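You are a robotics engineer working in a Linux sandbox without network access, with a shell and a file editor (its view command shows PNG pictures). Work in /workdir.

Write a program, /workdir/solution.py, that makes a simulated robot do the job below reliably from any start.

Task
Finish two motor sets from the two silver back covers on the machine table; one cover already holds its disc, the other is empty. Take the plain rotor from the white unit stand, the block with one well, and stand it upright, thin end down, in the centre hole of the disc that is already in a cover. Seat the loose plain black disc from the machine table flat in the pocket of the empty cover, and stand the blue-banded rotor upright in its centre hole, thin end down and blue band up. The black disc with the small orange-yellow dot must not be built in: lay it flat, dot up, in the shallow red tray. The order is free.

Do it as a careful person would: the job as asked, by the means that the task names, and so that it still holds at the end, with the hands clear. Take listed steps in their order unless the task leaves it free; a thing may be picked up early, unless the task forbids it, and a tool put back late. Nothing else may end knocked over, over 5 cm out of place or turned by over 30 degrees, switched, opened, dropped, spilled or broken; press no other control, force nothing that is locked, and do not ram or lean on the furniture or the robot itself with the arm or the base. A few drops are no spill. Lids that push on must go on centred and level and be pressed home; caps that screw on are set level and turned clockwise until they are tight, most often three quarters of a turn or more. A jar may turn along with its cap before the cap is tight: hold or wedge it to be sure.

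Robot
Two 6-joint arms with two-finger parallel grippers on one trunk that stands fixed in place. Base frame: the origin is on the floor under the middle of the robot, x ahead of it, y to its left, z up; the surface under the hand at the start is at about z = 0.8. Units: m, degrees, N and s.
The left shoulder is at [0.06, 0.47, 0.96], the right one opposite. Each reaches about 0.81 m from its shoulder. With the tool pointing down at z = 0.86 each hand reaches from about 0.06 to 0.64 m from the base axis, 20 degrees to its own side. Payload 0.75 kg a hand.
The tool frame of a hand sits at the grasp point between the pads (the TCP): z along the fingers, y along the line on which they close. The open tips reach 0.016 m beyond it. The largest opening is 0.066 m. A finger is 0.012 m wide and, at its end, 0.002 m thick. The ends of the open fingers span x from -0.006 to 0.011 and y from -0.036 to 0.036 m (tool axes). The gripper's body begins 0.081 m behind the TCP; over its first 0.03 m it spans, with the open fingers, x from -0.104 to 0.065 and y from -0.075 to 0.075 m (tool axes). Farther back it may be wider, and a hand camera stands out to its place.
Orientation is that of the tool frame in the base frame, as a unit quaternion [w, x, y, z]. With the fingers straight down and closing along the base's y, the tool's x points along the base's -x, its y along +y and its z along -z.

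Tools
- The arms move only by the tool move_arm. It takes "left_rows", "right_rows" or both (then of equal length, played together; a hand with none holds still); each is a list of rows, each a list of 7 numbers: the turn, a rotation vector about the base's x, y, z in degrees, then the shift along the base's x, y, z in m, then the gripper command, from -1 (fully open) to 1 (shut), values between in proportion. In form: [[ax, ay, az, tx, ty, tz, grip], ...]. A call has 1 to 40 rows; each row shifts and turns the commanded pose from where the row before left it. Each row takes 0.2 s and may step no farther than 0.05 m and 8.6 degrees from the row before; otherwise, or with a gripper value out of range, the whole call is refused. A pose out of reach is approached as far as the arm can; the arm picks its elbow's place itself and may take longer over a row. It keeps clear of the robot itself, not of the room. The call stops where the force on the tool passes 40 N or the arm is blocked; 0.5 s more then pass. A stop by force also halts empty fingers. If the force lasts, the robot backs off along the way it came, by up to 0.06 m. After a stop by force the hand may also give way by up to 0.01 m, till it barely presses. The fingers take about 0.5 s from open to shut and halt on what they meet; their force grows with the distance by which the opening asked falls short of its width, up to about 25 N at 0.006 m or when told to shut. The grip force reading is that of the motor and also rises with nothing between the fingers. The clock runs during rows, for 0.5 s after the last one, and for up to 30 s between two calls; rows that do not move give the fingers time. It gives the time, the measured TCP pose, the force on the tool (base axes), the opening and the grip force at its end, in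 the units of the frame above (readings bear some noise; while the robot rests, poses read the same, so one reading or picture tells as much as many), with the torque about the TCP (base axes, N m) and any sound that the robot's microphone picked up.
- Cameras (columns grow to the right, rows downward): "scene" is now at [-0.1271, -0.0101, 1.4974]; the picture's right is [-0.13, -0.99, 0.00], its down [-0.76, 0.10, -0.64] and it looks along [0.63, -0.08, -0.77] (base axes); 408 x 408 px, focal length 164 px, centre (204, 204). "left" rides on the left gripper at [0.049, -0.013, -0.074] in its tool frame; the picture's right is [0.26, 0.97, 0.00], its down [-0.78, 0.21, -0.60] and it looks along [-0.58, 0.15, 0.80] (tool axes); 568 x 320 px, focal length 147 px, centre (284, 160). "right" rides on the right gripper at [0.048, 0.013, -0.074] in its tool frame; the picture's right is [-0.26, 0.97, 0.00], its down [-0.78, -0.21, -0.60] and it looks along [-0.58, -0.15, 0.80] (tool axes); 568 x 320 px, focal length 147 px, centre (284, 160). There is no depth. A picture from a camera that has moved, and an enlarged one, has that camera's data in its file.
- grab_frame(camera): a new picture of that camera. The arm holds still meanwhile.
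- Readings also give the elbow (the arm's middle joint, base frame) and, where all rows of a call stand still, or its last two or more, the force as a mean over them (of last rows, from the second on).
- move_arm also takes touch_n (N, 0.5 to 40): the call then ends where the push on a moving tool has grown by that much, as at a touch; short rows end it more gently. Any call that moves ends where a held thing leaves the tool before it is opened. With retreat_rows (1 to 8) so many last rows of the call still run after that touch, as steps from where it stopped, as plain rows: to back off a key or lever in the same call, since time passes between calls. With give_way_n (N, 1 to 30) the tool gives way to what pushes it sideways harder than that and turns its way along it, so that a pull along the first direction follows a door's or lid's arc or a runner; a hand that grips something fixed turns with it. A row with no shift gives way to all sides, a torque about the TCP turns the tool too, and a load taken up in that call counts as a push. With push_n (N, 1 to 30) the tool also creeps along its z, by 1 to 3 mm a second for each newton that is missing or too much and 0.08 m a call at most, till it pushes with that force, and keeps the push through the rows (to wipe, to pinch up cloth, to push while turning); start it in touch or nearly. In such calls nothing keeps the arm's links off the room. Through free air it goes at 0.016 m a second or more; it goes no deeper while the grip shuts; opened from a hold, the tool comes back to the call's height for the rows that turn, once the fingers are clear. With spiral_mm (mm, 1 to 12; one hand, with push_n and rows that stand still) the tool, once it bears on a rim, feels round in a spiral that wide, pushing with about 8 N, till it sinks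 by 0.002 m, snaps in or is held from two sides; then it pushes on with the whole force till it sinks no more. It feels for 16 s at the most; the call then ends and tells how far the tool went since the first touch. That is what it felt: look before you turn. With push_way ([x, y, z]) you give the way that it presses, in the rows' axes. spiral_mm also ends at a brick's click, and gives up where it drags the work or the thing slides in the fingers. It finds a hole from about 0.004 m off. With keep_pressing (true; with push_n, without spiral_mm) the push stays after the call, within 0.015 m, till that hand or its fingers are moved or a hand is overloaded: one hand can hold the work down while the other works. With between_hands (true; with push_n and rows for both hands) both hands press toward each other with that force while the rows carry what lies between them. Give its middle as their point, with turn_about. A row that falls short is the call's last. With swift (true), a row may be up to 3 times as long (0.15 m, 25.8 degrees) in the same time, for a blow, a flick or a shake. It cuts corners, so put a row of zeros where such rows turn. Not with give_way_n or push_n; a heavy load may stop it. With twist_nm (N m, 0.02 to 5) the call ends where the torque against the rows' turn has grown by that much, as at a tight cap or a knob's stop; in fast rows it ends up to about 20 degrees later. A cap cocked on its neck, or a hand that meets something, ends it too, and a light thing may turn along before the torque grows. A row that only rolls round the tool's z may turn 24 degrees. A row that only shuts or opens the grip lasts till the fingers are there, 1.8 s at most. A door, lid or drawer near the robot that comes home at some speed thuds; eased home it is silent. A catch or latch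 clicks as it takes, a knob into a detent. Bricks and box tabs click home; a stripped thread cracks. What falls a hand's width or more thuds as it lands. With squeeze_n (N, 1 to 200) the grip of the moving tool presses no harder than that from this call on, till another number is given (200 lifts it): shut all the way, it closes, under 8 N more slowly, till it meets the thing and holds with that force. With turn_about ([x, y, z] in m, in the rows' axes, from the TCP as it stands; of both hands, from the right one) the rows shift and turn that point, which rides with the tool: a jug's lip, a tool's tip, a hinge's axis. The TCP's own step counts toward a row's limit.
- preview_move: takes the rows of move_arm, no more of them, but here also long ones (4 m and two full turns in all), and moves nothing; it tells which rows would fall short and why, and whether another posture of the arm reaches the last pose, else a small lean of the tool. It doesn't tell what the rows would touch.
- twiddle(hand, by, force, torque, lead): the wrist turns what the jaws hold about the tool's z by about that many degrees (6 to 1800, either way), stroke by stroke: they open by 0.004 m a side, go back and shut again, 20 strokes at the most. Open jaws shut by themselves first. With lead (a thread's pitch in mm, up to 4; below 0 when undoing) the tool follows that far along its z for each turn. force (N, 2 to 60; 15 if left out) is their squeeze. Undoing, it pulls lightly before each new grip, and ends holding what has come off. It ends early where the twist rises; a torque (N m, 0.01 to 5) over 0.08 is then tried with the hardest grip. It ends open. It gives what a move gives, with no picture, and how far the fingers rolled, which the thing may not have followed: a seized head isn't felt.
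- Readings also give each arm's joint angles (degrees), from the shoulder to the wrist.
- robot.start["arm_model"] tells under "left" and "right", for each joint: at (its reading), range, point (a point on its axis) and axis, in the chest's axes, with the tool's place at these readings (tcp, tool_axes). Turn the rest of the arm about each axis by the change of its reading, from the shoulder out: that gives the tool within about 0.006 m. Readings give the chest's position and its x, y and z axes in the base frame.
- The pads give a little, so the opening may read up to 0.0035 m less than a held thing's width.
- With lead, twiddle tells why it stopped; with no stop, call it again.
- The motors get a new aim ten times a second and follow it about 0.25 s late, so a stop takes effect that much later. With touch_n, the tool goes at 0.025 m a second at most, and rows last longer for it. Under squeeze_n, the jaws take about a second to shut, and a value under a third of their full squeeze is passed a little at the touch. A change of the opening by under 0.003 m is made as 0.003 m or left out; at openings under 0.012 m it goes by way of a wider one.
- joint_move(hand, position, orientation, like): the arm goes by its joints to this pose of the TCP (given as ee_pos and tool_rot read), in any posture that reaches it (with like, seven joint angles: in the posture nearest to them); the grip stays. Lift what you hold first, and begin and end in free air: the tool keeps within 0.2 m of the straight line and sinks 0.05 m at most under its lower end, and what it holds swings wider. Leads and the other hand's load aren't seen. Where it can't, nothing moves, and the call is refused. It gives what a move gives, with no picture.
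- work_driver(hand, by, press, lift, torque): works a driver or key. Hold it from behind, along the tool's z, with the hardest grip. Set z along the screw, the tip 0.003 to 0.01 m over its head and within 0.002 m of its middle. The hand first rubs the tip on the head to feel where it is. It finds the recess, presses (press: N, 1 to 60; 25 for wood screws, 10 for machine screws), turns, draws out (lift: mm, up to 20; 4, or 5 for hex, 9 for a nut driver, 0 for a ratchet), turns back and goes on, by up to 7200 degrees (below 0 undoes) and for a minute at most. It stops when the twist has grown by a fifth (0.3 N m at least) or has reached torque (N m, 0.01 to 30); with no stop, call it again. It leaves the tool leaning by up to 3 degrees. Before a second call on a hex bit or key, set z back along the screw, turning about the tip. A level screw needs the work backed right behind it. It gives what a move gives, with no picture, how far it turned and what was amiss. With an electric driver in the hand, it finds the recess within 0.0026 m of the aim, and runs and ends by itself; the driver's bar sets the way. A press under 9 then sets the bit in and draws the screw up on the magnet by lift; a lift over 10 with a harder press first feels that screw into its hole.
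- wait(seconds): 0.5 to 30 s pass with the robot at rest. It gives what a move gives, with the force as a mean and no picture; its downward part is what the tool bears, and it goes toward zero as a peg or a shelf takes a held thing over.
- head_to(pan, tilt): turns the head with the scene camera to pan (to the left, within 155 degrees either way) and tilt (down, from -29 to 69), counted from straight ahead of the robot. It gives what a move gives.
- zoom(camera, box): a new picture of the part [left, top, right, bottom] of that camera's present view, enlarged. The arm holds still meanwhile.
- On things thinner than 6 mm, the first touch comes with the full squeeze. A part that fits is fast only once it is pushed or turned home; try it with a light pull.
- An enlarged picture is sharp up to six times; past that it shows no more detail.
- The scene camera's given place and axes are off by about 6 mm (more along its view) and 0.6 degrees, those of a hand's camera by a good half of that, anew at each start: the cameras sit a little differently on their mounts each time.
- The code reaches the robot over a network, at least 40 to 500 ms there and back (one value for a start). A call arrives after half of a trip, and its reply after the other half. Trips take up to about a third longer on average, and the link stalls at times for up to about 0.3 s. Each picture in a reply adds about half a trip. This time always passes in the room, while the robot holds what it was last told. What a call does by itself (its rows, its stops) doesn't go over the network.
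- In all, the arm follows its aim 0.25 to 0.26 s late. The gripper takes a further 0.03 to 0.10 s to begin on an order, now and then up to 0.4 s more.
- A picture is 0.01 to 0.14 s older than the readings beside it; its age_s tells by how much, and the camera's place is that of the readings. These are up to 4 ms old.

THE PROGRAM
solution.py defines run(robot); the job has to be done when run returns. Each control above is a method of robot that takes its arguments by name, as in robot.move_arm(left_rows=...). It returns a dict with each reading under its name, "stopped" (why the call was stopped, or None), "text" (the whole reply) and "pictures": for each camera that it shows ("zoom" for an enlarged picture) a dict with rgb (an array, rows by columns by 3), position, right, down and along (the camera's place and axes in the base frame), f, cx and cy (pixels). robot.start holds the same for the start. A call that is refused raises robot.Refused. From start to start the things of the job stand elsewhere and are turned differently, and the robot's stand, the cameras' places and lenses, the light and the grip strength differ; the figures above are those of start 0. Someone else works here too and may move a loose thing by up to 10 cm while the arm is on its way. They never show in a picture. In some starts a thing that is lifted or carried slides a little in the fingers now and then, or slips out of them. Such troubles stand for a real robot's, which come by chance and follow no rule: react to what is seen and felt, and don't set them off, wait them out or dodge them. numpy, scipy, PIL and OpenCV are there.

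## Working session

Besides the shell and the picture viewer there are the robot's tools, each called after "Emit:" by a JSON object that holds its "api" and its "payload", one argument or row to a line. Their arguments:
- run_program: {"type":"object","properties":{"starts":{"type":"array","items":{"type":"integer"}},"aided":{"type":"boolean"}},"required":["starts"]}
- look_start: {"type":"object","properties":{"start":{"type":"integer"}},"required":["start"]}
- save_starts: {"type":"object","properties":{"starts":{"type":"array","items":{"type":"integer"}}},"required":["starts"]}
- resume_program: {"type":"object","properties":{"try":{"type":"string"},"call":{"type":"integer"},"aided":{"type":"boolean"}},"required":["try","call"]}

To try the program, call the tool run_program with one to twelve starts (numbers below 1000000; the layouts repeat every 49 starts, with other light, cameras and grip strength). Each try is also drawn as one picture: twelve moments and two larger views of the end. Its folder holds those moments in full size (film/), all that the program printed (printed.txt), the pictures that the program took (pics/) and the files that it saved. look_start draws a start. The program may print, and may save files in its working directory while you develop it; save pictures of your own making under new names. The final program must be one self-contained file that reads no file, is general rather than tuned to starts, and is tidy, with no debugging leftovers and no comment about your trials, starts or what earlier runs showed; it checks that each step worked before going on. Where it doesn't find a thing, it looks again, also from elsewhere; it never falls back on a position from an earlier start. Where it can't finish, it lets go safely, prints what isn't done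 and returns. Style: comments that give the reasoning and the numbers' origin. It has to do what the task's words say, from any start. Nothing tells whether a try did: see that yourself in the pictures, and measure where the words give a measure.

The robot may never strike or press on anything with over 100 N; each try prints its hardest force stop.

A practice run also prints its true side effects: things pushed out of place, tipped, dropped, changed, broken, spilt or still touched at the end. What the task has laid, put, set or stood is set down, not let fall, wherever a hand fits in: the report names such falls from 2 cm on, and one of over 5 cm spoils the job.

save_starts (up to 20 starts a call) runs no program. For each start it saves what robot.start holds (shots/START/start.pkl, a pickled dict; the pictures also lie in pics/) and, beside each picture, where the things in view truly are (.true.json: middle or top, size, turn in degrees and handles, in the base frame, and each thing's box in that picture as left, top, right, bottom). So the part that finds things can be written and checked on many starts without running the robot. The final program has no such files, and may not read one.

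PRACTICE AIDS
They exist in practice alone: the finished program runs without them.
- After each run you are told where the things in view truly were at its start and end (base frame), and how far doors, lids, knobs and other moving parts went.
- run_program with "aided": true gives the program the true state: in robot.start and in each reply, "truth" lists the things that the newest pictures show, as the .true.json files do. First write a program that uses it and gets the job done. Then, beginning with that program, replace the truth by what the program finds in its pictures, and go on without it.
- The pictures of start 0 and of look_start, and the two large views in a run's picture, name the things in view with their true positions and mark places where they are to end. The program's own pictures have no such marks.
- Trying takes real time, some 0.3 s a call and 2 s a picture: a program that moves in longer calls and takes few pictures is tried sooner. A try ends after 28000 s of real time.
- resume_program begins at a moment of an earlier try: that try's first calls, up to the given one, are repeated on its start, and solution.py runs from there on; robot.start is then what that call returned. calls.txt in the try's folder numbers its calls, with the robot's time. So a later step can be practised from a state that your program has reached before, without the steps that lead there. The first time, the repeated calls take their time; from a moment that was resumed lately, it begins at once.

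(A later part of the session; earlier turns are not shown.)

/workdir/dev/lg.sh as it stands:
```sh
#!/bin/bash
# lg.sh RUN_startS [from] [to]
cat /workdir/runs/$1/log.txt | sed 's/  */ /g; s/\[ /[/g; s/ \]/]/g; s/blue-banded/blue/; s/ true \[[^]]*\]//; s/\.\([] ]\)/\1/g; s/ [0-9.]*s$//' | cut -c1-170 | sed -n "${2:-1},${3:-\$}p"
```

Emit:
{"api": "run_program", "payload": {
  "starts": [8,11,12,13,14,15],
  "aided": true
}}

```text
start 8: the program ran to its end; ended at 243 s after 153 calls; force stops 0; side effects: none; picture: runs/025_start8/film.png
truly, at the start (base frame, m): rotor middle [0.477, 0.065, 0.912], turned -90.0 degrees; inertia disc bore top [0.415, 0.23, 0.798], turned -102.0 degrees; inertia disc middle [0.346, -0.162, 0.804], turned 164.0 degrees; back cover pocket top [0.469, -0.136, 0.813], turned -131.0 degrees; blue banded rotor middle [0.455, -0.253, 0.82], turned -90.0 degrees; inertia disc bore top [0.346, -0.162, 0.785], turned -13.0 degrees; test disc middle [0.306, 0.079, 0.806], turned -42.0 degrees; red reject tray top [0.643, -0.229, 0.803], turned 86.0 degrees; back cover middle [0.469, -0.136, 0.812], turned -129.0 degrees; white unit stand middle [0.477, 0.065, 0.834], turned -90.0 degrees; bench scale middle [0.41, -0.45, 0.809], turned -90.0 degrees; red reject tray middle [0.643, -0.229, 0.815], turned 86.0 degrees; green rack middle [0.595, 0.01, 0.811], turned -90.0 degrees; bench scale tare button middle [0.324, -0.505, 0.819], slid to -0.0 (shut 0.0, open 0.002); arbor press ram middle [0.66, -0.45, 1.123], slid to 0.0 (shut 0.0, open 0.039); top drawer middle [0.436, 0.626, 0.637], slid to 0.0 (shut 0.0, open 0.34)
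truly, at the end (base frame, m): rotor middle [0.415, 0.229, 0.88], turned 61.0 degrees; inertia disc bore top [0.415, 0.229, 0.798], turned -102.0 degrees; inertia disc middle [0.47, -0.136, 0.817], turned 150.0 degrees; back cover pocket top [0.47, -0.136, 0.813], turned -131.0 degrees; blue banded rotor middle [0.469, -0.136, 0.88], turned 70.0 degrees; inertia disc bore top [0.47, -0.136, 0.798], turned -27.0 degrees; test disc middle [0.618, -0.228, 0.81], turned -87.0 degrees; red reject tray top [0.643, -0.229, 0.803], turned 86.0 degrees; bench scale tare button middle [0.324, -0.505, 0.819], slid to -0.0 (shut 0.0, open 0.002); bench scale middle [0.41, -0.45, 0.809], turned -90.0 degrees; gauge measure button middle [0.345, -0.668, 0.842], slid to -0.0 (shut 0.0, open 0.004); inertia disc middle [0.415, 0.229, 0.817], turned -90.0 degrees; gauge probe middle [0.4, -0.744, 0.955], slid to -0.0 (shut 0.0, open 0.06); back cover middle [0.415, 0.23, 0.812], turned -90.0 degrees; arbor press ram middle [0.66, -0.45, 1.123], slid to 0.0 (shut 0.0, open 0.039); press power switch middle [0.576, 0.25, 0.844], turned to 90.0 degrees (shut 0.0, open 90.0)
truly, parts that move: bench scale tare button slides from 0 (shut) to 2 (open) mm: -0 at the start, -0 to -0 on the way, -0 at the end; arbor press ram slides from 0 (shut) to 39 (open) mm: 0 at the start, 0 to 0 on the way, 0 at the end; top drawer slides from 0 (shut) to 340 (open) mm: 0 at the start, 0 to 0 on the way, 0 at the end; gauge measure button slides from 0 (shut) to 4 (open) mm: -0 at the start, -0 to -0 on the way, -0 at the end; gauge probe slides from 0 (shut) to 60 (open) mm: -0 at the start, -0 to -0 on the way, -0 at the end; arbor press lever turns from 0 (shut) to 90 (open) degrees: -0 at the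 start, -0 to -0 on the way, -0 at the end; press power switch turns from 0 (shut) to 90 (open) degrees: 90 at the start, 90 to 90 on the way, 90 at the end; index button slides from 0 (shut) to 4 (open) mm: -0 at the start, -0 to -0 on the way, -0 at the end

start 11: the program ran to its end; ended at 255 s after 173 calls; force stops 1, the hardest at 40 N; side effects: none; picture: runs/025_start11/film.png
truly, at the start (base frame, m): rotor middle [0.527, 0.065, 0.912], turned -90.0 degrees; inertia disc bore top [0.465, 0.23, 0.798], turned -102.0 degrees; inertia disc middle [0.364, -0.255, 0.804], turned -164.0 degrees; back cover pocket top [0.507, -0.063, 0.813], turned -10.0 degrees; blue banded rotor middle [0.505, -0.253, 0.82], turned -90.0 degrees; inertia disc bore top [0.364, -0.255, 0.785], turned 19.0 degrees; test disc middle [0.348, 0.087, 0.806], turned -95.0 degrees; red reject tray top [0.726, -0.263, 0.803], turned 45.0 degrees; back cover middle [0.507, -0.063, 0.812], turned -8.0 degrees; top drawer middle [0.486, 0.626, 0.637], slid to 0.0 (shut 0.0, open 0.34); white unit stand middle [0.527, 0.065, 0.834], turned -90.0 degrees; bench scale middle [0.46, -0.45, 0.809], turned -90.0 degrees; back button middle [0.622, 0.4, 0.839], slid to -0.0 (shut 0.0, open 0.004); bench scale tare button middle [0.374, -0.505, 0.819], slid to -0.0 (shut 0.0, open 0.002); green rack middle [0.645, 0.01, 0.811], turned -90.0 degrees
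truly, at the end (base frame, m): rotor middle [0.466, 0.228, 0.88], turned -107.0 degrees; inertia disc bore top [0.465, 0.229, 0.798], turned -102.0 degrees; inertia disc middle [0.507, -0.063, 0.817], turned -105.0 degrees; back cover pocket top [0.507, -0.063, 0.813], turned -10.0 degrees; blue banded rotor middle [0.507, -0.063, 0.88], turned 68.0 degrees; inertia disc bore top [0.507, -0.063, 0.798], turned 78.0 degrees; test disc middle [0.709, -0.278, 0.81], turned -136.0 degrees; red reject tray top [0.726, -0.263, 0.803], turned 45.0 degrees; bench scale tare button middle [0.374, -0.505, 0.819], slid to -0.0 (shut 0.0, open 0.002); bench scale middle [0.46, -0.45, 0.809], turned -90.0 degrees; gauge measure button middle [0.395, -0.668, 0.842], slid to -0.0 (shut 0.0, open 0.004); inertia disc middle [0.465, 0.229, 0.817], turned -90.0 degrees; back cover middle [0.465, 0.229, 0.812], turned -90.0 degrees; back button middle [0.622, 0.4, 0.839], slid to -0.0 (shut 0.0, open 0.004); arbor press ram middle [0.71, -0.45, 1.123], slid to 0.0 (shut 0.0, open 0.039); arbor press lever middle [0.716, -0.495, 1.228], turned to -0.0 degrees (shut 0.0, open 90.0)
truly, parts that move: top drawer slides from 0 (shut) to 340 (open) mm: 0 at the start, 0 to 0 on the way, 0 at the end; back button slides from 0 (shut) to 4 (open) mm: -0 at the start, -0 to -0 on the way, -0 at the end; bench scale tare button slides from 0 (shut) to 2 (open) mm: -0 at the start, -0 to -0 on the way, -0 at the end; gauge measure button slides from 0 (shut) to 4 (open) mm: -0 at the start, -0 to -0 on the way, -0 at the end; gauge probe slides from 0 (shut) to 60 (open) mm: -0 at the start, -0 to -0 on the way, -0 at the end; arbor press ram slides from 0 (shut) to 39 (open) mm: 0 at the start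, 0 to 0 on the way, 0 at the end; arbor press lever turns from 0 (shut) to 90 (open) degrees: -0 at the start, -0 to -0 on the way, -0 at the end; index button slides from 0 (shut) to 4 (open) mm: -0 at the start, -0 to -0 on the way, -0 at the end
the right camera does not show the dotted disc where it should be
the right arm stopped: stopped in row 23 (right hand): the force on the tool passed its limit at 40 N (the readings are from after the stop); the commanded pose is now the measured one

start 12: the program ran to its end; ended at 457 s after 236 calls; force stops 0; side effects: none; picture: runs/025_start12/film.png
truly, at the start (base frame, m): rotor middle [0.477, 0.065, 0.912], turned -90.0 degrees; inertia disc bore top [0.415, 0.23, 0.798], turned -102.0 degrees; inertia disc middle [0.328, -0.134, 0.804], turned -45.0 degrees; back cover pocket top [0.471, -0.06, 0.813], turned -44.0 degrees; blue banded rotor middle [0.455, -0.253, 0.82], turned -90.0 degrees; inertia disc bore top [0.328, -0.134, 0.785], turned 138.0 degrees; test disc middle [0.322, 0.027, 0.806], turned 73.0 degrees; red reject tray top [0.693, -0.219, 0.803], turned -161.0 degrees; back cover middle [0.471, -0.06, 0.812], turned -42.0 degrees; bench scale middle [0.41, -0.45, 0.809], turned -90.0 degrees; bench scale tare button middle [0.324, -0.505, 0.819], slid to -0.0 (shut 0.0, open 0.002); white unit stand middle [0.477, 0.065, 0.834], turned -90.0 degrees; top drawer middle [0.436, 0.626, 0.637], slid to 0.0 (shut 0.0, open 0.34); arbor press ram middle [0.66, -0.45, 1.123], slid to 0.0 (shut 0.0, open 0.039); green rack middle [0.595, 0.01, 0.811], turned -90.0 degrees; red reject tray middle [0.693, -0.219, 0.815], turned -161.0 degrees
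truly, at the end (base frame, m): rotor middle [0.416, 0.23, 0.88], turned -108.0 degrees; inertia disc bore top [0.416, 0.23, 0.798], turned -102.0 degrees; inertia disc middle [0.472, -0.061, 0.817], turned -49.0 degrees; back cover pocket top [0.471, -0.06, 0.813], turned -44.0 degrees; blue banded rotor middle [0.472, -0.06, 0.88], turned 54.0 degrees; inertia disc bore top [0.472, -0.061, 0.798], turned 134.0 degrees; test disc middle [0.67, -0.228, 0.81], turned -32.0 degrees; red reject tray top [0.693, -0.219, 0.803], turned -161.0 degrees; bench scale tare button middle [0.324, -0.505, 0.819], slid to -0.0 (shut 0.0, open 0.002); bench scale middle [0.41, -0.45, 0.809], turned -90.0 degrees; gauge measure button middle [0.345, -0.668, 0.842], slid to -0.0 (shut 0.0, open 0.004); inertia disc middle [0.416, 0.23, 0.817], turned -90.0 degrees; gauge probe middle [0.4, -0.744, 0.955], slid to -0.0 (shut 0.0, open 0.06); back cover middle [0.415, 0.23, 0.812], turned -90.0 degrees; arbor press ram middle [0.66, -0.45, 1.123], slid to 0.0 (shut 0.0, open 0.039); arbor press lever middle [0.666, -0.495, 1.228], turned to -0.0 degrees (shut 0.0, open 90.0)
truly, parts that move: bench scale tare button slides from 0 (shut) to 2 (open) mm: -0 at the start, -0 to -0 on the way, -0 at the end; top drawer slides from 0 (shut) to 340 (open) mm: 0 at the start, 0 to 0 on the way, 0 at the end; arbor press ram slides from 0 (shut) to 39 (open) mm: 0 at the start, 0 to 0 on the way, 0 at the end; gauge measure button slides from 0 (shut) to 4 (open) mm: -0 at the start, -0 to -0 on the way, -0 at the end; gauge probe slides from 0 (shut) to 60 (open) mm: -0 at the start, -0 to -0 on the way, -0 at the end; arbor press lever turns from 0 (shut) to 90 (open) degrees: -0 at the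 start, -0 to -0 on the way, -0 at the end; gauge air valve turns from 0 (shut) to 90 (open) degrees: 0 at the start, 0 to 0 on the way, 0 at the end; index button slides from 0 (shut) to 4 (open) mm: -0 at the start, -0 to -0 on the way, -0 at the end
the right arm stopped: stopped in row 6 (right hand): the held thing left the tool; the commanded pose is now the measured one
the dotted disc is not in the fingers, which read 0 mm
the right camera does not show the dotted disc where it should be
the right arm stopped: stopped in row 12 (right hand): the held thing left the tool; the commanded pose is now the measured one
the dotted disc is not in the fingers, which read 0 mm
the right arm stopped: stopped in row 14 (right hand): the held thing left the tool; the commanded pose is now the measured one
the blue-banded rotor is not in the fingers, which read 0 mm

start 13: the program ran to its end; ended at 397 s after 236 calls; force stops 0; side effects: none; picture: runs/025_start13/film.png
truly, at the start (base frame, m): rotor middle [0.477, 0.015, 0.912], turned -90.0 degrees; inertia disc bore top [0.415, 0.18, 0.798], turned -102.0 degrees; inertia disc middle [0.323, -0.206, 0.804], turned -137.0 degrees; back cover pocket top [0.45, -0.129, 0.813], turned 98.0 degrees; blue banded rotor middle [0.455, -0.302, 0.82], turned -90.0 degrees; inertia disc bore top [0.323, -0.206, 0.785], turned 46.0 degrees; test disc middle [0.333, -0.07, 0.806], turned -96.0 degrees; red reject tray top [0.721, -0.269, 0.803], turned -12.0 degrees; bench scale middle [0.41, -0.5, 0.809], turned -90.0 degrees; bench scale tare button middle [0.324, -0.555, 0.819], slid to -0.0 (shut 0.0, open 0.002); back cover middle [0.45, -0.129, 0.812], turned 100.0 degrees; arbor press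 ram middle [0.66, -0.5, 1.123], slid to 0.0 (shut 0.0, open 0.039); top drawer middle [0.436, 0.576, 0.637], slid to 0.0 (shut 0.0, open 0.34); arbor press lever middle [0.666, -0.545, 1.228], turned to -0.0 degrees (shut 0.0, open 90.0); white unit stand middle [0.477, 0.015, 0.834], turned -90.0 degrees; red reject tray middle [0.721, -0.269, 0.815], turned -12.0 degrees
truly, at the end (base frame, m): rotor middle [0.416, 0.179, 0.88], turned -177.0 degrees; inertia disc bore top [0.415, 0.18, 0.798], turned -102.0 degrees; inertia disc middle [0.45, -0.129, 0.817], turned -165.0 degrees; back cover pocket top [0.45, -0.13, 0.813], turned 98.0 degrees; blue banded rotor middle [0.45, -0.129, 0.88], turned 84.0 degrees; inertia disc bore top [0.45, -0.129, 0.798], turned 18.0 degrees; test disc middle [0.7, -0.264, 0.81], turned -111.0 degrees; red reject tray top [0.721, -0.269, 0.803], turned -12.0 degrees; bench scale middle [0.41, -0.5, 0.809], turned -90.0 degrees; bench scale tare button middle [0.324, -0.555, 0.819], slid to -0.0 (shut 0.0, open 0.002); index button middle [0.572, 0.4, 0.839], slid to -0.0 (shut 0.0, open 0.004); back button middle [0.572, 0.35, 0.839], slid to -0.0 (shut 0.0, open 0.004); arbor press ram middle [0.66, -0.5, 1.123], slid to 0.0 (shut 0.0, open 0.039); press button middle [0.572, 0.3, 0.839], slid to -0.0 (shut 0.0, open 0.004); gauge measure button middle [0.345, -0.718, 0.842], slid to -0.0 (shut 0.0, open 0.004); inertia disc middle [0.415, 0.18, 0.817], turned -90.0 degrees
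truly, parts that move: bench scale tare button slides from 0 (shut) to 2 (open) mm: -0 at the start, -0 to -0 on the way, -0 at the end; arbor press ram slides from 0 (shut) to 39 (open) mm: 0 at the start, 0 to 0 on the way, 0 at the end; top drawer slides from 0 (shut) to 340 (open) mm: 0 at the start, 0 to 0 on the way, 0 at the end; arbor press lever turns from 0 (shut) to 90 (open) degrees: -0 at the start, -0 to -0 on the way, -0 at the end; gauge measure button slides from 0 (shut) to 4 (open) mm: -0 at the start, -0 to -0 on the way, -0 at the end; gauge probe slides from 0 (shut) to 60 (open) mm: -0 at the start, -0 to -0 on the way, -0 at the end; press power switch turns from 0 (shut) to 90 (open) degrees: 90 at the start, 90 to 90 on the way, 90 at the end; index button slides from 0 (shut) to 4 (open) mm: -0 at the start, -0 to -0 on the way, -0 at the end
the right camera does not show the plain disc where it should be
the right arm stopped: stopped in row 14 (right hand): the held thing left the tool; the commanded pose is now the measured one
the plain disc is not in the fingers, which read 0 mm
the plain disc is not in the fingers, which read 0 mm

start 14: the program ran to its end; ended at 307 s after 155 calls; force stops 0; side effects: none; picture: runs/025_start14/film.png
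truly, at the start (base frame, m): rotor middle [0.477, 0.065, 0.912], turned -90.0 degrees; inertia disc bore top [0.415, 0.23, 0.798], turned -102.0 degrees; inertia disc middle [0.309, -0.205, 0.804], turned 123.0 degrees; back cover pocket top [0.445, -0.162, 0.813], turned 144.0 degrees; blue banded rotor middle [0.455, -0.253, 0.82], turned -90.0 degrees; inertia disc bore top [0.309, -0.205, 0.785], turned -54.0 degrees; test disc middle [0.358, 0.12, 0.806], turned -174.0 degrees; red reject tray top [0.689, -0.277, 0.803], turned -8.0 degrees; bench scale middle [0.41, -0.45, 0.809], turned -90.0 degrees; arbor press ram middle [0.66, -0.45, 1.123], slid to 0.0 (shut 0.0, open 0.039); back cover middle [0.445, -0.162, 0.812], turned 146.0 degrees; bench scale tare button middle [0.324, -0.505, 0.819], slid to -0.0 (shut 0.0, open 0.002); red reject tray middle [0.689, -0.277, 0.815], turned -8.0 degrees; arbor press lever middle [0.666, -0.495, 1.228], turned to -0.0 degrees (shut 0.0, open 90.0); gauge measure button middle [0.345, -0.668, 0.842], slid to -0.0 (shut 0.0, open 0.004); top drawer middle [0.436, 0.626, 0.637], slid to 0.0 (shut 0.0, open 0.34)
truly, at the end (base frame, m): rotor middle [0.415, 0.229, 0.88], turned -103.0 degrees; inertia disc bore top [0.414, 0.23, 0.798], turned -102.0 degrees; inertia disc middle [0.446, -0.161, 0.817], turned 123.0 degrees; back cover pocket top [0.446, -0.161, 0.813], turned 144.0 degrees; blue banded rotor middle [0.447, -0.161, 0.88], turned 85.0 degrees; inertia disc bore top [0.446, -0.161, 0.798], turned -54.0 degrees; test disc middle [0.686, -0.279, 0.81], turned 171.0 degrees; red reject tray top [0.689, -0.277, 0.803], turned -8.0 degrees; bench scale tare button middle [0.324, -0.505, 0.819],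 slid to -0.0 (shut 0.0, open 0.002); bench scale middle [0.41, -0.45, 0.809], turned -90.0 degrees; gauge measure button middle [0.345, -0.668, 0.842], slid to -0.0 (shut 0.0, open 0.004); inertia disc middle [0.414, 0.23, 0.817], turned -90.0 degrees; gauge probe middle [0.4, -0.744, 0.955], slid to -0.0 (shut 0.0, open 0.06); back cover middle [0.414, 0.23, 0.812], turned -90.0 degrees; arbor press ram middle [0.66, -0.45, 1.123], slid to 0.0 (shut 0.0, open 0.039); press power switch middle [0.576, 0.25, 0.844], turned to 90.0 degrees (shut 0.0, open 90.0)
truly, parts that move: arbor press ram slides from 0 (shut) to 39 (open) mm: 0 at the start, 0 to 0 on the way, 0 at the end; bench scale tare button slides from 0 (shut) to 2 (open) mm: -0 at the start, -0 to -0 on the way, -0 at the end; arbor press lever turns from 0 (shut) to 90 (open) degrees: -0 at the start, -0 to -0 on the way, -0 at the end; gauge measure button slides from 0 (shut) to 4 (open) mm: -0 at the start, -0 to -0 on the way, -0 at the end; top drawer slides from 0 (shut) to 340 (open) mm: 0 at the start, 0 to 0 on the way, 0 at the end; gauge probe slides from 0 (shut) to 60 (open) mm: -0 at the start, -0 to -0 on the way, -0 at the end; press power switch turns from 0 (shut) to 90 (open) degrees: 90 at the start, 90 to 90 on the way, 90 at the end; index button slides from 0 (shut) to 4 (open) mm: -0 at the start, -0 to -0 on the way, -0 at the end

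start 15: the program ran to its end; ended at 254 s after 164 calls; force stops 0; side effects: none; picture: runs/025_start15/film.png
truly, at the start (base frame, m): rotor middle [0.477, 0.115, 0.912], turned -90.0 degrees; inertia disc bore top [0.415, 0.28, 0.798], turned -102.0 degrees; inertia disc middle [0.335, -0.048, 0.804], turned 46.0 degrees; back cover pocket top [0.454, -0.085, 0.813], turned -112.0 degrees; blue banded rotor middle [0.455, -0.202, 0.82], turned -90.0 degrees; inertia disc bore top [0.335, -0.048, 0.785], turned -131.0 degrees; test disc middle [0.332, 0.083, 0.806], turned -123.0 degrees; red reject tray top [0.681, -0.198, 0.803], turned 18.0 degrees; back cover middle [0.454, -0.085, 0.812], turned -110.0 degrees; bench scale middle [0.41, -0.4, 0.809], turned -90.0 degrees; bench scale tare button middle [0.324, -0.455, 0.819], slid to -0.0 (shut 0.0, open 0.002); index button middle [0.572, 0.5, 0.839], slid to -0.0 (shut 0.0, open 0.004); arbor press ram middle [0.66, -0.4, 1.123], slid to 0.0 (shut 0.0, open 0.039); red reject tray middle [0.681, -0.198, 0.815], turned 18.0 degrees; white unit stand middle [0.477, 0.115, 0.834], turned -90.0 degrees; top drawer middle [0.436, 0.676, 0.637], slid to 0.0 (shut 0.0, open 0.34)
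truly, at the end (base frame, m): rotor middle [0.416, 0.279, 0.88], turned 77.0 degrees; inertia disc bore top [0.415, 0.28, 0.798], turned -101.0 degrees; inertia disc middle [0.454, -0.085, 0.817], turned 45.0 degrees; back cover pocket top [0.454, -0.085, 0.813], turned -112.0 degrees; blue banded rotor middle [0.454, -0.084, 0.88], turned 69.0 degrees; inertia disc bore top [0.454, -0.085, 0.798], turned -132.0 degrees; test disc middle [0.657, -0.206, 0.81], turned -160.0 degrees; red reject tray top [0.681, -0.198, 0.803], turned 18.0 degrees; bench scale tare button middle [0.324, -0.455, 0.819], slid to -0.0 (shut 0.0, open 0.002); bench scale middle [0.41, -0.4, 0.809], turned -90.0 degrees; gauge measure button middle [0.345, -0.618, 0.842], slid to -0.0 (shut 0.0, open 0.004); gauge probe middle [0.4, -0.694, 0.955], slid to -0.0 (shut 0.0, open 0.06); inertia disc middle [0.415, 0.28, 0.817], turned -89.0 degrees; back cover middle [0.415, 0.28, 0.812], turned -90.0 degrees; index button middle [0.572, 0.5, 0.839], slid to -0.0 (shut 0.0, open 0.004); arbor press ram middle [0.66, -0.4, 1.123], slid to 0.0 (shut 0.0, open 0.039)
truly, parts that move: bench scale tare button slides from 0 (shut) to 2 (open) mm: -0 at the start, -0 to -0 on the way, -0 at the end; index button slides from 0 (shut) to 4 (open) mm: -0 at the start, -0 to -0 on the way, -0 at the end; arbor press ram slides from 0 (shut) to 39 (open) mm: 0 at the start, 0 to 0 on the way, 0 at the end; top drawer slides from 0 (shut) to 340 (open) mm: 0 at the start, 0 to 0 on the way, 0 at the end; gauge measure button slides from 0 (shut) to 4 (open) mm: -0 at the start, -0 to -0 on the way, -0 at the end; gauge probe slides from 0 (shut) to 60 (open) mm: -0 at the start, -0 to -0 on the way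, -0 at the end; arbor press lever turns from 0 (shut) to 90 (open) degrees: -0 at the start, -0 to -0 on the way, -0 at the end; gauge air valve turns from 0 (shut) to 90 (open) degrees: 0 at the start, 0 to 0 on the way, 0 at the end
the right camera does not show the plain disc where it should be
```

```bash
cd /workdir/dev; for r in 8 11 12 13 14 15; do echo == $r; ./lg.sh 025_start$r | grep -E 'dip|SET|seat|PUSH|ASIDE|SEARCH' | awk '{ $1=""; $2=""; printf "%s;", $0; } /SET/{} END{print ""}' | sed 's/ *dip miss//g; s/F \[[^]]*\]//g; s/;  *SET/\nSET/g' | cut -c1-260; done
```

```text
== 8
  SET plain rotor; [0.3 2.2 0.2 -0.7 0.5] ; [0.1 0.7 4.2 -0.5 0.1] ; [-0.9 1.4 0.2 0.2 0.5] 
SET plain disc; [-0 0.6 2.7 -0.5 0.6] ;  seat True [0.9 0.5 22]
SET dotted disc; [-2.5 -0.9 2.4 0 0.4] 
SET blue rotor; [-1.7 -1 -0.2 -1.1 -0.4] ; [-0.3 -0.6 0 -0.4 0.8] ;
== 11
  SET plain rotor; [-0.7 -0 0.6 0.7 0.4] ; [-1.4 0.2 0.1 0.5 0.7] 
SET plain disc; [1.4 0.5 7.2 0.3 -0.1] ; [1.5 1 7.7 0.3 -0.2] ; [1.5 1.2 9.8 0.3 -0.2] ;  seat True [1 0.9 22]
SET dotted disc; [-1.3 1.6 1.6 -0.2 0.7] 
SET blue rotor
SET blue rotor; [-0.2 0.2 2.8 -0.8 -0.5] ; [-0.3 0.2 1.8 -0.8 -0.4] ; [-0.5 -0.1 0.3 -0.3 0.6] ;
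== 12
  SET plain rotor; [-0.3 0.3 2.4 -0.7 0.6] ; [-1 0.3 1 -0.7 1] ; [-0.7 0.2 0.4 -0.6 -0] 
SET plain disc; [-0 0.2 2.1 -0.2 1] ;  seat True [0.9 -1.2 22]
SET dotted disc
SET dotted disc
SET blue rotor
SET blue rotor; [-0.7 -0.6 -2.1 -0.9 0.4] ; [-0.7 -1.3 0.7 -1 1.4] 
SET dotted disc; [-1.4 -1.8 1.6 -0.1 0] ;
== 13
  SET plain rotor; [-0.7 0.2 1.2 -0.3 2.1] ; [-1.2 0.8 2.3 -0.3 0.5] ; [-1.9 1.2 1.6 -0.2 0.6] 
SET plain disc;  SEARCH
SET dotted disc; [1.3 0.2 1.4 0.2 -0.8] ;  SEARCH;  PUSH;  seat True [-0.9 0 22]
SET blue rotor; [-1.7 -1.1 -0.8 0.5 0] ; [-1.2 -0.5 0.4 0.2 1.7] ;
== 14
  SET plain rotor; [-1.3 0.5 -0 -1.6 0.5] ; [-1.5 0.8 1 -0.8 0.8] 
SET plain disc; [-0.2 -0.3 1.7 -0.8 0.5] ;  seat True [-0.3 -0.4 22]
SET dotted disc; [-1.9 -1.1 1.8 -0.5 0.8] 
SET blue rotor; [-1.6 0.1 1.1 2.4 0] ; [-1.2 0.6 3.4 2.1 0.2] ; [-1.5 0.1 1.4 2.1 0.6] ;
== 15
  SET plain rotor; [-1.6 1.2 2.4 1.7 0.1] ; [-2 1.6 1.7 1.9 0.3] ; [-0.2 1.3 2.1 2.3 -0.4] ; [-0 0.9 2.8 2.5 -0.2] 
SET plain disc; [0.6 0.2 2.1 -0.2 0.4] ;  seat True [-0 -0.5 22]
SET dotted disc; [-2.6 -2 2.4 -0.2 0.2] 
SET blue rotor; [-1 0 0.7 -0.4 -0.5] ; [-0.6 -0.7 1.2 -0.1 0.4] ;
```

```bash
cd /workdir/dev && ./lg.sh 025_start11 | grep -B7 -A5 'arm stopped' | cut -c1-150; echo; ./lg.sh 025_start12 | grep -B7 -A9 'arm stopped' | grep -v 'scene.* ok' | cut -c1-150; echo;  ./lg.sh 025_start13 | grep -B7 -A9 'PRINT.*\(arm stopped\|not in the f\)' | grep -v 'scene.* ok'| cut -c1-150
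```

```text
 202.6 c136 jaws 0 -> 39.2
 202.6 c137 v076 right blue rotor HELD ok f152 sup 0.73 n 107 sur 0.9 err [-0.3 -0.7 -0.5] tilt 89.7/90
 202.6 c137 taken; grip error [-1.9 0 0.6 0 0 0]
 202.6 c137 SET blue rotor
 206.3 c138 line miss [0.7 -0.5 1.2 -0 0.5] F [-2 0 -9] over 1.0
 206.3 c139 v077 right blue rotor HELD ok f154 sup 0.65 n 95 sur 0.7 err [0.4 -0 -0.9] tilt 90.1/91
 209.3 c140 relieved q [23.9 53.5 51.9 -1.7 123.6 27.3] over 0.2 limit 10.7
 217.7 c141 PRINT the right arm stopped: stopped in row 23 (right hand): the force on the tool passed its limit at 40 N (the readings are from after t
 220.3 c142 line miss [-0.1 1.8 1.9 0.2 -0.4] F [2 1 -15] over 0.6
 220.3 c142 SET blue rotor
 220.3 c143 v078 right blue rotor HELD ok f155 sup 0.73 n 107 sur 0.2 err [-1 -0.1 0.1] tilt 35.6/35
 222.8 c144 relieved q [27.5 40.4 80.7 58.2 86.6 -68.1] over -0.3 limit 10.7
 227.9 c145 travel right to [505.5 -66.9 918.5] miss [1 0.9 8.8 -0.1 -1.4 0.1] q [29.8 32.5 91.9 92.3 39.2 -113.9] zero [0.1 0.1 0 -0.2 0.5 -2.7]

 175.6 c92 jaws 0 -> 59.4
 175.6 c93 v049 right dotted disc HELD ok f492 sup 0.97 n 91 sur 0.5 err [0.7 0.7 0.1] tilt 0.2/0
 175.6 c93 taken; grip error [-1.5 0 -0.3 0.2 -1 -0]
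 175.6 c93 SET dotted disc
 180.1 c94 line miss [-0.3 2.1 4.7 0.5 -0.3] F [-2 -3 -3] over -2.4
 180.1 c95 v050 right dotted disc HELD ok f519 sup 0.97 n 92 sur 0.1 err [1.4 -0.2 -0.2] tilt 0.3/1
 180.1 c95 relieved q [64.1 32 86.2 -9.7 37.6 27.3] over -2.4 limit 10.7
 183.8 c96 PRINT the right arm stopped: stopped in row 6 (right hand): the held thing left the tool; the commanded pose is now the measured one
 183.8 c96 PRINT the dotted disc is not in the fingers, which read 0 mm
 185.5 c97 jaws 14 -> 14.0
 192.9 c98 travel right to [330 -440 1040] miss [1.2 2.9 7.5 0.1 0 0.1] q [5.8 -16.4 109.5 2.6 87.4 8.1] zero [1 0.3 0 -2.5 -0.7 -1.5]
 192.9 c98 fingers right True [-2.1 2.1 -5.9 0.2 -0.2 0]
 192.9 c98 fingers left True [-2.9 0.6 0.1 -0.1 -0 0]
--
 252.1 c132 v074 right dotted disc ok f189 sup 1.00 n 95 sur 1.0 err [1.8 -0.6 -0.1] tilt 0.1/0
 254.6 c133 edge miss [-0.2 0.4 1 0.6 0.3] F [4 8 -1]
 256.4 c134 edge miss [-0.5 -0.8 -0.4 0.4 0.4] F [-5 -12 -3]
 258.1 c135 jaws 0 -> 59.0
 258.1 c136 v075 right dotted disc HELD ok f520 sup 0.92 n 85 sur 0.4 err [2.2 -1.1 0.3] tilt 0.3/0
 258.1 c136 taken; grip error [0.4 0.2 -0.5 -0.3 0.5 -0]
 258.1 c136 SET dotted disc
 262.9 c137 PRINT the right arm stopped: stopped in row 12 (right hand): the held thing left the tool; the commanded pose is now the measured one
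 262.9 c137 PRINT the dotted disc is not in the fingers, which read 0 mm
 264.6 c138 jaws 14 -> 14.0
 273.3 c139 travel right to [330 -440 1040] miss [2.1 1.7 6.7 0.5 1.7 -0.9] q [5.1 -15.1 108.2 3.1 88.9 8.6] zero [0.9 0.1 0.3 -2.4 -0.9 -1.7]
 273.3 c139 fingers right True [-2.1 2.2 -6 0.3 -0.2 0]
 273.3 c139 fingers left True [-2.9 0.6 0.1 -0.2 -0 0]
--
 296.4 c154 v085 right blue rotor ok f179 sup 0.66 n 115 sur 2.5 err [2.4 0.3 -0.1] tilt 90.0/90
 298.9 c155 edge miss [-0.3 0.2 2.9 0 -0.2] F [-7 -3 -3]
 300.6 c156 edge miss [1.2 0.7 -1.9 0 -0.1] F [17 7 -3]
 302.3 c157 jaws 0 -> 39.2
 302.3 c158 v086 right blue rotor HELD ok f160 sup 0.71 n 98 sur 1.9 err [2.2 -0.7 -0.6] tilt 89.4/90
 302.3 c158 taken; grip error [1.5 0.1 1.4 -0.1 0.5 -0]
 302.3 c158 SET blue rotor
 307.3 c159 PRINT the right arm stopped: stopped in row 14 (right hand): the held thing left the tool; the commanded pose is now the measured one
 307.3 c159 PRINT the blue rotor is not in the fingers, which read 0 mm
 309.0 c160 jaws 14 -> 14.0
 317.7 c161 travel right to [330 -440 1040] miss [3.3 1.9 2.5 -0.3 0.1 0.1] q [6 -15.7 109.7 1.8 86.6 8.7] zero [0.9 0.1 0.3 -2.2 -0.8 -2]
 317.7 c161 fingers right True [-2 2.1 -6.1 0.2 -0.2 0]
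 317.7 c161 fingers left True [-2.9 0.6 0.1 -0.2 -0 0]

 150.3 c84 jaws 0 -> 58.7
 150.3 c85 v043 right plain disc HELD ok f435 sup 0.95 n 87 sur 0.2 err [-5 1.1 -0.3] tilt 0.5/0
 150.3 c85 taken; grip error [0.1 -0.1 -0.7 0.3 -0.2 0]
 150.3 c85 SET plain disc
 154.6 c86 line miss [0.3 -1.4 -1.2 -0.1 -0.1] F [-3 -2 -6] over -4.4
 154.6 c87 v044 right plain disc HELD ok f450 sup 0.91 n 84 sur 0.4 err [-4.7 1.6 -0.4] tilt 0.8/0
 154.6 c87 relieved q [31 16.1 110.6 13.8 42.7 -52.6] over -4.4 limit 10.7
 159.5 c88 PRINT the right arm stopped: stopped in row 14 (right hand): the held thing left the tool; the commanded pose is now the measured one
 159.5 c88 PRINT the plain disc is not in the fingers, which read 0 mm
 161.1 c89 jaws 14 -> 13.9
 166.9 c90 travel right to [330 -440 1040] miss [2.7 1.8 5.5 -0.8 -0.4 -0.1] q [7.7 -15.9 109.3 -1.9 85 10.2] zero [-0.4 -0.1 0.4 1 1.1 -2.7]
 166.9 c90 fingers right True [-4.1 -1.8 -2.9 -0 -0 0.1]
 166.9 c90 fingers left True [-0.9 -3.6 -6 0.1 0 0.2]
 166.9 c99 v048 scene empty cover FAIL f1012 sup 0.38 n 54 sur 0.9 err [-5.4 1.3 -0.1] tilt 0.1/0
--
 296.2 c169 line miss [0.2 0.2 -1.3 -0.1 0.1] F [5 7 -2] over -3.8
 296.2 c170 v092 right plain disc ok f202 sup 0.50 n 51 sur 4.7 err [-16.2 -1.4 14.4] tilt 5.1/0
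 298.5 c171 edge miss [-0.4 -1.1 -2.3 -0.5 0.1] F [2 1 -2]
 300.1 c172 edge miss [0.5 0.4 1.1 -0.4 0.3] F [-1 -1 -1]
 301.7 c173 edge miss [-0.7 -1.2 -0.5 -0.6 0.5] F [0 -1 -3]
 303.3 c174 edge miss [1.1 -0.3 0.2 -0.3 0] F [4 4 -1]
 304.9 c175 jaws 0 -> 0.0
 304.9 c175 PRINT the plain disc is not in the fingers, which read 0 mm
 306.4 c176 jaws 14 -> 13.9
 310.0 c177 line miss [-0.3 -0.9 -2.2 -0.1 0.1] F [0 -2 -4] over -4.2
 315.5 c178 travel right to [330 -440 1040] miss [1.3 0.4 -2.6 -0.1 0.5 -0] q [6.9 -15.3 110.1 -1.7 84.6 9.8] zero [-0.6 -0.2 0.9 1.7 0.7 -3.5]
 315.5 c178 fingers right True [-4.2 -1.5 -3 0.2 0.1 0.1]
 315.5 c178 fingers left True [-0.8 -3.6 -6.1 0.2 0 0.2]
 315.5 c187 v096 scene empty cover FAIL f1012 sup 0.42 n 60 sur 3.2 err [-6.4 -6.6 -0] tilt 0.0/0
```

```bash
cd /workdir/dev && ./lg.sh 025_start13 | awk '$1>165 && $1<345' | grep -v fingers | grep -vE 'scene (stand|tray|filled|plain rotor|blue).* ok' | cut -c1-150; ./lg.sh 025_start11 | awk '/SET plain disc/{p=1} /TAKE dot/{p=0} p' | cut -c1-130 | tail -18
```

```text
 166.9 c90 travel right to [330 -440 1040] miss [2.7 1.8 5.5 -0.8 -0.4 -0.1] q [7.7 -15.9 109.3 -1.9 85 10.2] zero [-0.4 -0.1 0.4 1 1.1 -2.7]
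 166.9 c99 v048 scene empty cover FAIL f1012 sup 0.38 n 54 sur 0.9 err [-5.4 1.3 -0.1] tilt 0.1/0
 166.9 c99 v049 scene dotted disc ok f1012 sup 1.00 n 104 sur 0.3 err [-5.2 0.8 -0.2] tilt 0.1/0
 166.9 c99 find empty cover MISSING
 166.9 c99 find plain disc Disc err [-9.4 1.8 5.6] tilt 7.5/0
 166.9 c99 STOCK done [1, 0, 0, 0]
 166.9 c99 SEARCH
 180.8 c100 travel right to [420 -120 1060] miss [0.9 0.2 1.5 -0.2 -0.3 -0.1] q [53.8 15.5 73.9 -26.2 71.8 60] zero [-0.4 -0.1 0.5 1 1.1 -2.7]
 180.8 c101 v052 right plain disc ok f349 sup 0.79 n 52 sur 5.2 err [-22.6 5.7 20.8] tilt 4.8/0
 180.8 c102 v053 right stand FAIL f520 sup 0.84 n 38 sur 8.4 err [-4.9 1.6 -0.1] tilt 0.2/0
 180.8 c103 v054 right blue rotor FAIL f403 sup 0.56 n 102 sur 6.1 err [-6.9 2.5 -0] tilt 89.9/90
 180.8 c106 find empty cover MISSING
 192.5 c107 travel right to [330 -440 1040] miss [0.5 1.6 2.4 0.1 -0.5 0.1] q [7.3 -16.7 110.2 -2.3 84.2 10.1] zero [-0.6 0.1 0.5 2.3 1 -3.6]
 198.8 c108 travel left to [420 120 1060] miss [0 -0.2 -1.5 0.3 0.1 0.1] q [53.7 15.5 74.5 -25.1 70.9 58.1] zero [-0.3 -0 0.2 0.1 1.9 -0.8]
 198.8 c109 v055 left filled cover ok f480 sup 1.00 n 15 sur 0.7 err [-4.7 1.1 0] tilt 0.1/0
 198.8 c109 v056 left built-in disc FAIL f480 None err [-5 1.5 0.5] tilt 0.1/0
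 198.8 c109 v057 left plain rotor ok f480 sup 0.75 n 76 sur 1.3 err [-4.6 1 0.3] tilt 0.3/0
 198.8 c110 v058 left stand ok f514 sup 0.98 n 51 sur 0.8 err [-4.5 1.1 -0] tilt 0.2/0
 198.8 c113 find empty cover MISSING
 209.0 c114 travel left to [330 440 1040] miss [1.4 0.4 -0.2 -0.1 -0 -0.2] q [6.3 -16.1 110.7 -0 83.3 6.7] zero [-0.3 0.1 0.1 0.2 1.9 -0.9]
 209.0 c114 TAKE dotted disc right lean 25
 211.7 c115 jaws 66 -> 66.0
 219.0 c116 travel right to [323.9 -69.7 884.3] miss [0 -2.7 1.3 -0.5 -0.3 -0.3] q [65.1 20.6 99.5 -29.6 45.3 70.6] zero [-0.7 0.1 0.6 2.3 1 -3.6]
 219.0 c117 v059 right dotted disc ok f230 sup 1.00 n 104 sur 2.2 err [-5.6 1 -0.2] tilt 0.1/0
 219.0 c118 v060 right plain disc FAIL f447 sup 0.35 n 18 sur 1.3 err [-21.8 5.3 20.9] tilt 4.9/0
 219.0 c119 v061 right stand ok f559 sup 0.89 n 58 sur 2.4 err [-3.7 1.6 -0.2] tilt 0.2/0
 219.0 c120 v062 right blue rotor ok f645 sup 0.61 n 98 sur 2.4 err [-6.3 2.1 -0] tilt 89.9/90
 223.8 c121 line miss [-0.4 0.2 -0.8 0 0.3] F [0 2 -1] over -4.1
 223.8 c122 v063 right dotted disc ok f197 sup 1.00 n 104 sur 1.1 err [-6.1 0.5 -0.1] tilt 0.1/0
 226.5 c123 line miss [0.7 0.7 0.5 0.3 -0.1] F [4 5 -1] over -4.1
 226.5 c124 v064 right dotted disc ok f187 sup 1.00 n 99 sur 1.0 err [-6.1 0.7 -0.1] tilt 0.1/0
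 228.7 c125 edge miss [0.5 0.6 0.4 0.2 -0.3] F [5 9 -1]
 230.3 c126 jaws 0 -> 59.4
 230.3 c127 v065 right dotted disc HELD ok f454 sup 1.00 n 93 sur 0.4 err [-5.6 0.4 -0.1] tilt 0.2/0
 230.3 c127 taken; grip error [0.5 0 0.5 0.3 -0.4 -0]
 230.3 c127 SET dotted disc
 234.5 c128 line miss [0.3 1.1 -0.3 0.2 0] F [3 7 -2] over -3.5
 234.5 c129 v066 right dotted disc HELD ok f477 sup 0.94 n 87 sur 0.2 err [-6.3 0.5 -0.4] tilt 0.3/0
 234.5 c129 relieved q [64.8 23.6 100.5 -30.1 41.2 73.4] over -3.5 limit 10.7
 243.1 c130 travel right to [690.6 -262.9 868.9] miss [-0.8 -0.6 0.7 -0.2 0.5 -0] q [21.2 56.9 37 -11.4 61.2 26.8] zero [-0.5 0.1 0.4 1.8 1.1 -3.3]
 243.1 c131 v067 right dotted disc HELD ok f478 sup 0.76 n 71 sur 0.3 err [-5 1.6 -1.2] tilt 1.1/0
 243.1 c132 v068 right tray ok f220 sup 1.00 n 38 sur 0.9 err [-5.5 1.6 0.1] tilt 0.4/0
 243.1 c132 v069 right dotted disc HELD ok f220 sup 0.72 n 65 sur 0.8 err [-4.9 1.1 0] tilt 1.0/0
 246.6 c133 line miss [-2.1 -0.4 -2 -0.2 0.6] F [-19 -8 -6] over -0.4
 246.6 c134 v070 right dotted disc HELD ok f478 sup 1.00 n 93 sur 0.2 err [-5.1 0.9 -0.1] tilt 0.3/1
 246.6 c135 v071 right tray ok f185 sup 1.00 n 39 sur 1.1 err [-6.1 1.4 0] tilt 0.4/0
 246.6 c135 v072 right dotted disc HELD ok f185 sup 1.00 n 90 sur 0.4 err [-5.1 0.8 0.6] tilt 0.3/1
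 249.4 c136 edge miss [0.6 -0.6 3.6 -0.2 -0.6] F [11 4 -1]
 251.1 c137 edge miss [-2.7 -0.9 -3.4 -0 0] F [-18 -8 -4]
 253.0 c138 edge miss [0.5 0.1 0.3 0.3 -0.8] F [-9 -4 -4]
 254.6 c139 dip miss [1.3 0.2 1.4 0.2 -0.8] F [13 5 -2]
 256.2 c140 jaws 66 -> 66.0
 259.5 c141 line miss [0.6 -0.5 -2.1 -0.2 -0.2] F [4 1 0] over -1.4
 259.5 c142 v073 right dotted disc ok f352 sup 1.00 n 104 sur 1.1 err [-5.1 1.8 0.2] tilt 0.9/0
 259.5 c142 SEARCH
 266.9 c143 travel right to [460 -240 1060] miss [0.8 0.7 -3.9 0.1 0.4 0.1] q [25 2.6 92.1 13.1 57.5 -27] zero [-0.5 -0 0.5 1.8 1 -3.4]
 266.9 c144 v074 right plain disc FAIL f363 sup 0.39 n 41 sur 5.4 err [-22.1 5.2 21.1] tilt 4.9/0
 266.9 c145 v075 right stand ok f557 sup 0.91 n 67 sur 2.2 err [-3.4 1.9 -0.2] tilt 0.3/0
 266.9 c146 v076 right filled cover ok f882 sup 0.76 n 35 sur 1.5 err [-3.5 1.6 -0.1] tilt 0.1/0
 266.9 c146 v077 right built-in disc ok f882 sup 0.79 n 19 sur 2.3 err [-3.7 1.8 0.1] tilt 0.1/0
 266.9 c146 v078 right plain rotor ok f882 sup 0.61 n 28 sur 1.6 err [-3.8 2.2 -0.1] tilt 0.2/0
 266.9 c149 find empty cover EmptyCover err [-5.2 -5.2 -0] tilt 0.0/0
 274.5 c150 travel right to [330 -440 1040] miss [-0.4 2.4 1.6 0.2 0.3 0.1] q [7.3 -16.2 110.3 -1.5 84.9 10.2] zero [-0.5 0.1 0.4 1.8 1 -3.5]
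 274.5 c159 v082 scene empty cover FAIL f1012 sup 0.43 n 24 sur 2.4 err [-5.3 -5.2 -0] tilt 0.0/0
 274.5 c159 v083 scene plain disc ok f1012 sup 0.72 n 75 sur 0.8 err [-22.3 6.4 21.8] tilt 4.9/0
 274.5 c159 v084 scene dotted disc ok f1012 sup 0.88 n 92 sur 1.1 err [-5.8 4.3 0.2] tilt 0.8/0
 274.5 c159 STOCK done [1, 0, 1, 0]
 274.5 c159 TAKE plain disc right lean 15
 281.4 c160 jaws 66 -> 66.0
 287.0 c161 travel right to [424.9 -124.1 918.3] miss [-0.1 -1.6 1 0 -0.1 -0] q [46.8 21.3 89.5 -11.3 51.5 20.1] zero [-0.5 0.1 0.4 1.8 1 -3.5]
 287.0 c162 v087 right plain disc ok f258 sup 0.54 n 56 sur 3.9 err [-17.5 2.8 17.8] tilt 5.2/0
 287.0 c163 v088 right empty cover FAIL f384 sup 0.46 n 24 sur 4.3 err [-5.5 -5.1 -0] tilt 0.0/0
 287.0 c164 v089 right stand ok f411 sup 1.00 n 47 sur 3.7 err [-4.1 2.3 0] tilt 0.3/0
 287.0 c165 v090 right blue rotor ok f362 sup 0.75 n 76 sur 3.0 err [-5.7 2.5 0] tilt 89.9/90
 291.8 c166 line miss [-1.2 0.3 -1.2 0.3 -0] F [1 2 -2] over -3.9
 291.8 c167 v091 right plain disc ok f213 sup 0.52 n 54 sur 5.4 err [-15.6 -0.6 14.9] tilt 5.5/0
 294.0 c168 edge miss [-0.2 -0.2 1.5 -0 -0.2] F [-2 -3 -2]
 296.2 c169 line miss [0.2 0.2 -1.3 -0.1 0.1] F [5 7 -2] over -3.8
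 296.2 c170 v092 right plain disc ok f202 sup 0.50 n 51 sur 4.7 err [-16.2 -1.4 14.4] tilt 5.1/0
 298.5 c171 edge miss [-0.4 -1.1 -2.3 -0.5 0.1] F [2 1 -2]
 300.1 c172 edge miss [0.5 0.4 1.1 -0.4 0.3] F [-1 -1 -1]
 301.7 c173 edge miss [-0.7 -1.2 -0.5 -0.6 0.5] F [0 -1 -3]
 303.3 c174 edge miss [1.1 -0.3 0.2 -0.3 0] F [4 4 -1]
 304.9 c175 jaws 0 -> 0.0
 306.4 c176 jaws 14 -> 13.9
 310.0 c177 line miss [-0.3 -0.9 -2.2 -0.1 0.1] F [0 -2 -4] over -4.2
 315.5 c178 travel right to [330 -440 1040] miss [1.3 0.4 -2.6 -0.1 0.5 -0] q [6.9 -15.3 110.1 -1.7 84.6 9.8] zero [-0.6 -0.2 0.9 1.7 0.7 -3.5]
 315.5 c187 v096 scene empty cover FAIL f1012 sup 0.42 n 60 sur 3.2 err [-6.4 -6.6 -0] tilt 0.0/0
 315.5 c187 v097 scene dotted disc ok f1012 sup 0.88 n 91 sur 0.3 err [-7.5 3 0.4] tilt 0.7/0
 315.5 c187 find plain disc SeatedDisc err [-9.9 1.7 5.6] tilt 2.1/0
 315.5 c187 STOCK done [1, 0, 1, 0]
 315.5 c187 PUSH
 326.8 c188 travel right to [443 -135 890.5] miss [-1.6 0.4 3 0.5 0.1 0] q [41.6 31.2 76.5 -0.8 65.8 -0.9] zero [-0.6 -0.3 0.9 1.7 0.7 -3.5]
 326.8 c189 v100 right empty cover ok f356 sup 0.53 n 25 sur 2.8 err [-5.6 1.1 -0.1] tilt 0.1/0
 326.8 c189 v101 right plain disc ok f356 sup 1.00 n 40 sur 1.5 err [-6 0.9 1.7] tilt 0.5/0
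 326.8 c190 v102 right plain disc ok f881 sup 1.00 n 40 sur 0.7 err [-5.7 1 0.8] tilt 0.4/0
 326.8 c191 v103 right empty cover ok f498 sup 0.58 n 32 sur 1.1 err [-5.9 1.4 -0.1] tilt 0.1/0
 326.8 c191 v104 right plain disc ok f498 sup 1.00 n 40 sur 1.1 err [-5.8 0.9 0.4] tilt 0.1/0
 326.8 c191 seat True [-0.9 0 22]
 326.8 c191 TAKE blue rotor right lean 55
 330.6 c192 jaws 54 -> 54.1
 334.4 c193 travel right to [442.2 -300.4 914.4] miss [0.8 -0.2 1 0.3 0.1 0.2] q [19.3 39.5 64.5 9.7 107.9 22.1] zero [-0.5 -0.3 0.9 1.6 0.7 -3.4]
 334.4 c194 v105 right blue rotor ok f320 sup 0.62 n 116 sur 2.6 err [-5.3 1 -0] tilt 89.9/90
 334.4 c195 v106 right empty cover FAIL f765 None err [-6.2 1.2 -0.1] tilt 0.1/0
 334.4 c195 v107 right plain disc FAIL f765 None err [-6 0.8 0.4] tilt 0.1/0
 338.3 c196 line miss [0.4 -0.5 -1.2 -0 -0.2] F [7 1 0] over -2.9
 338.3 c197 v108 right blue rotor ok f236 sup 0.68 n 125 sur 2.4 err [-5.4 0.8 -0.1] tilt 89.9/90
 341.9 c198 line miss [-0.1 0.4 -0.9 -0 0.1] F [-8 -3 -1] over -2.8
 341.9 c199 v109 right blue rotor ok f167 sup 0.64 n 110 sur 2.2 err [-5.7 0.7 -0.1] tilt 89.9/90
 344.1 c200 jaws 0 -> 39.3
 344.1 c201 v110 right blue rotor HELD ok f159 sup 0.66 n 94 sur 1.6 err [-5.8 0.9 -0.6] tilt 89.5/90
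 344.1 c201 taken; grip error [-2.4 0.1 0.4 -0.2 0.6 -0]
 344.1 c201 SET blue rotor
 108.5 c69 v034 right plain disc HELD ok f445 sup 0.82 n 75 sur 0.1 err [-0.3 1.4 0.4] tilt 0.3/1
 108.5 c70 v035 right empty cover ok f343 sup 0.84 n 31 sur 1.4 err [1.3 1.2 -0.2] tilt 0.1/0
 108.5 c70 v036 right plain disc HELD ok f343 sup 0.74 n 51 sur 0.7 err [-0.3 1.1 0.9] tilt 0.2/1
 110.4 c71 edge miss [1.3 0.4 0.7 0.4 -0.3] F [11 10 -1]
 111.8 c72 edge miss [1.4 0.4 0.9 0.4 -0.3] F [7 6 -4]
 113.2 c73 edge miss [0.8 -0 -0.6 0.4 -0.3] F [-2 -2 -5]
 114.5 c74 edge miss [0.5 -0.2 -0.3 0.3 -0.2] F [-12 -10 -6]
 116.0 c75 dip miss [1.4 0.5 7.2 0.3 -0.1] F [1 1 -1]
 117.4 c76 dip miss [1.5 1 7.7 0.3 -0.2] F [-13 -12 -4]
 118.8 c77 dip miss [1.5 1.2 9.8 0.3 -0.2] F [-19 -16 -5]
 120.2 c78 jaws 66 -> 66.1
 123.5 c79 line miss [1.9 1.5 2.6 0.4 -0.4] F [1 0 -2] over -2.0
 123.5 c80 v037 right empty cover ok f314 sup 0.94 n 68 sur 1.8 err [1.5 1.1 -0.2] tilt 0.1/0
 123.5 c80 v038 right plain disc ok f314 sup 1.00 n 40 sur 1.0 err [1.2 0.8 1.5] tilt 0.7/0
 123.5 c81 v039 right plain disc ok f882 sup 1.00 n 40 sur 2.3 err [1.4 1 1.4] tilt 0.9/0
 123.5 c82 v040 right empty cover ok f362 sup 0.94 n 68 sur 2.4 err [1.3 1 -0.2] tilt 0.0/0
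 123.5 c82 v041 right plain disc ok f362 sup 1.00 n 40 sur 1.5 err [1.4 1.1 0.4] tilt 0.0/0
 123.5 c82 seat True [1 0.9 22]
```

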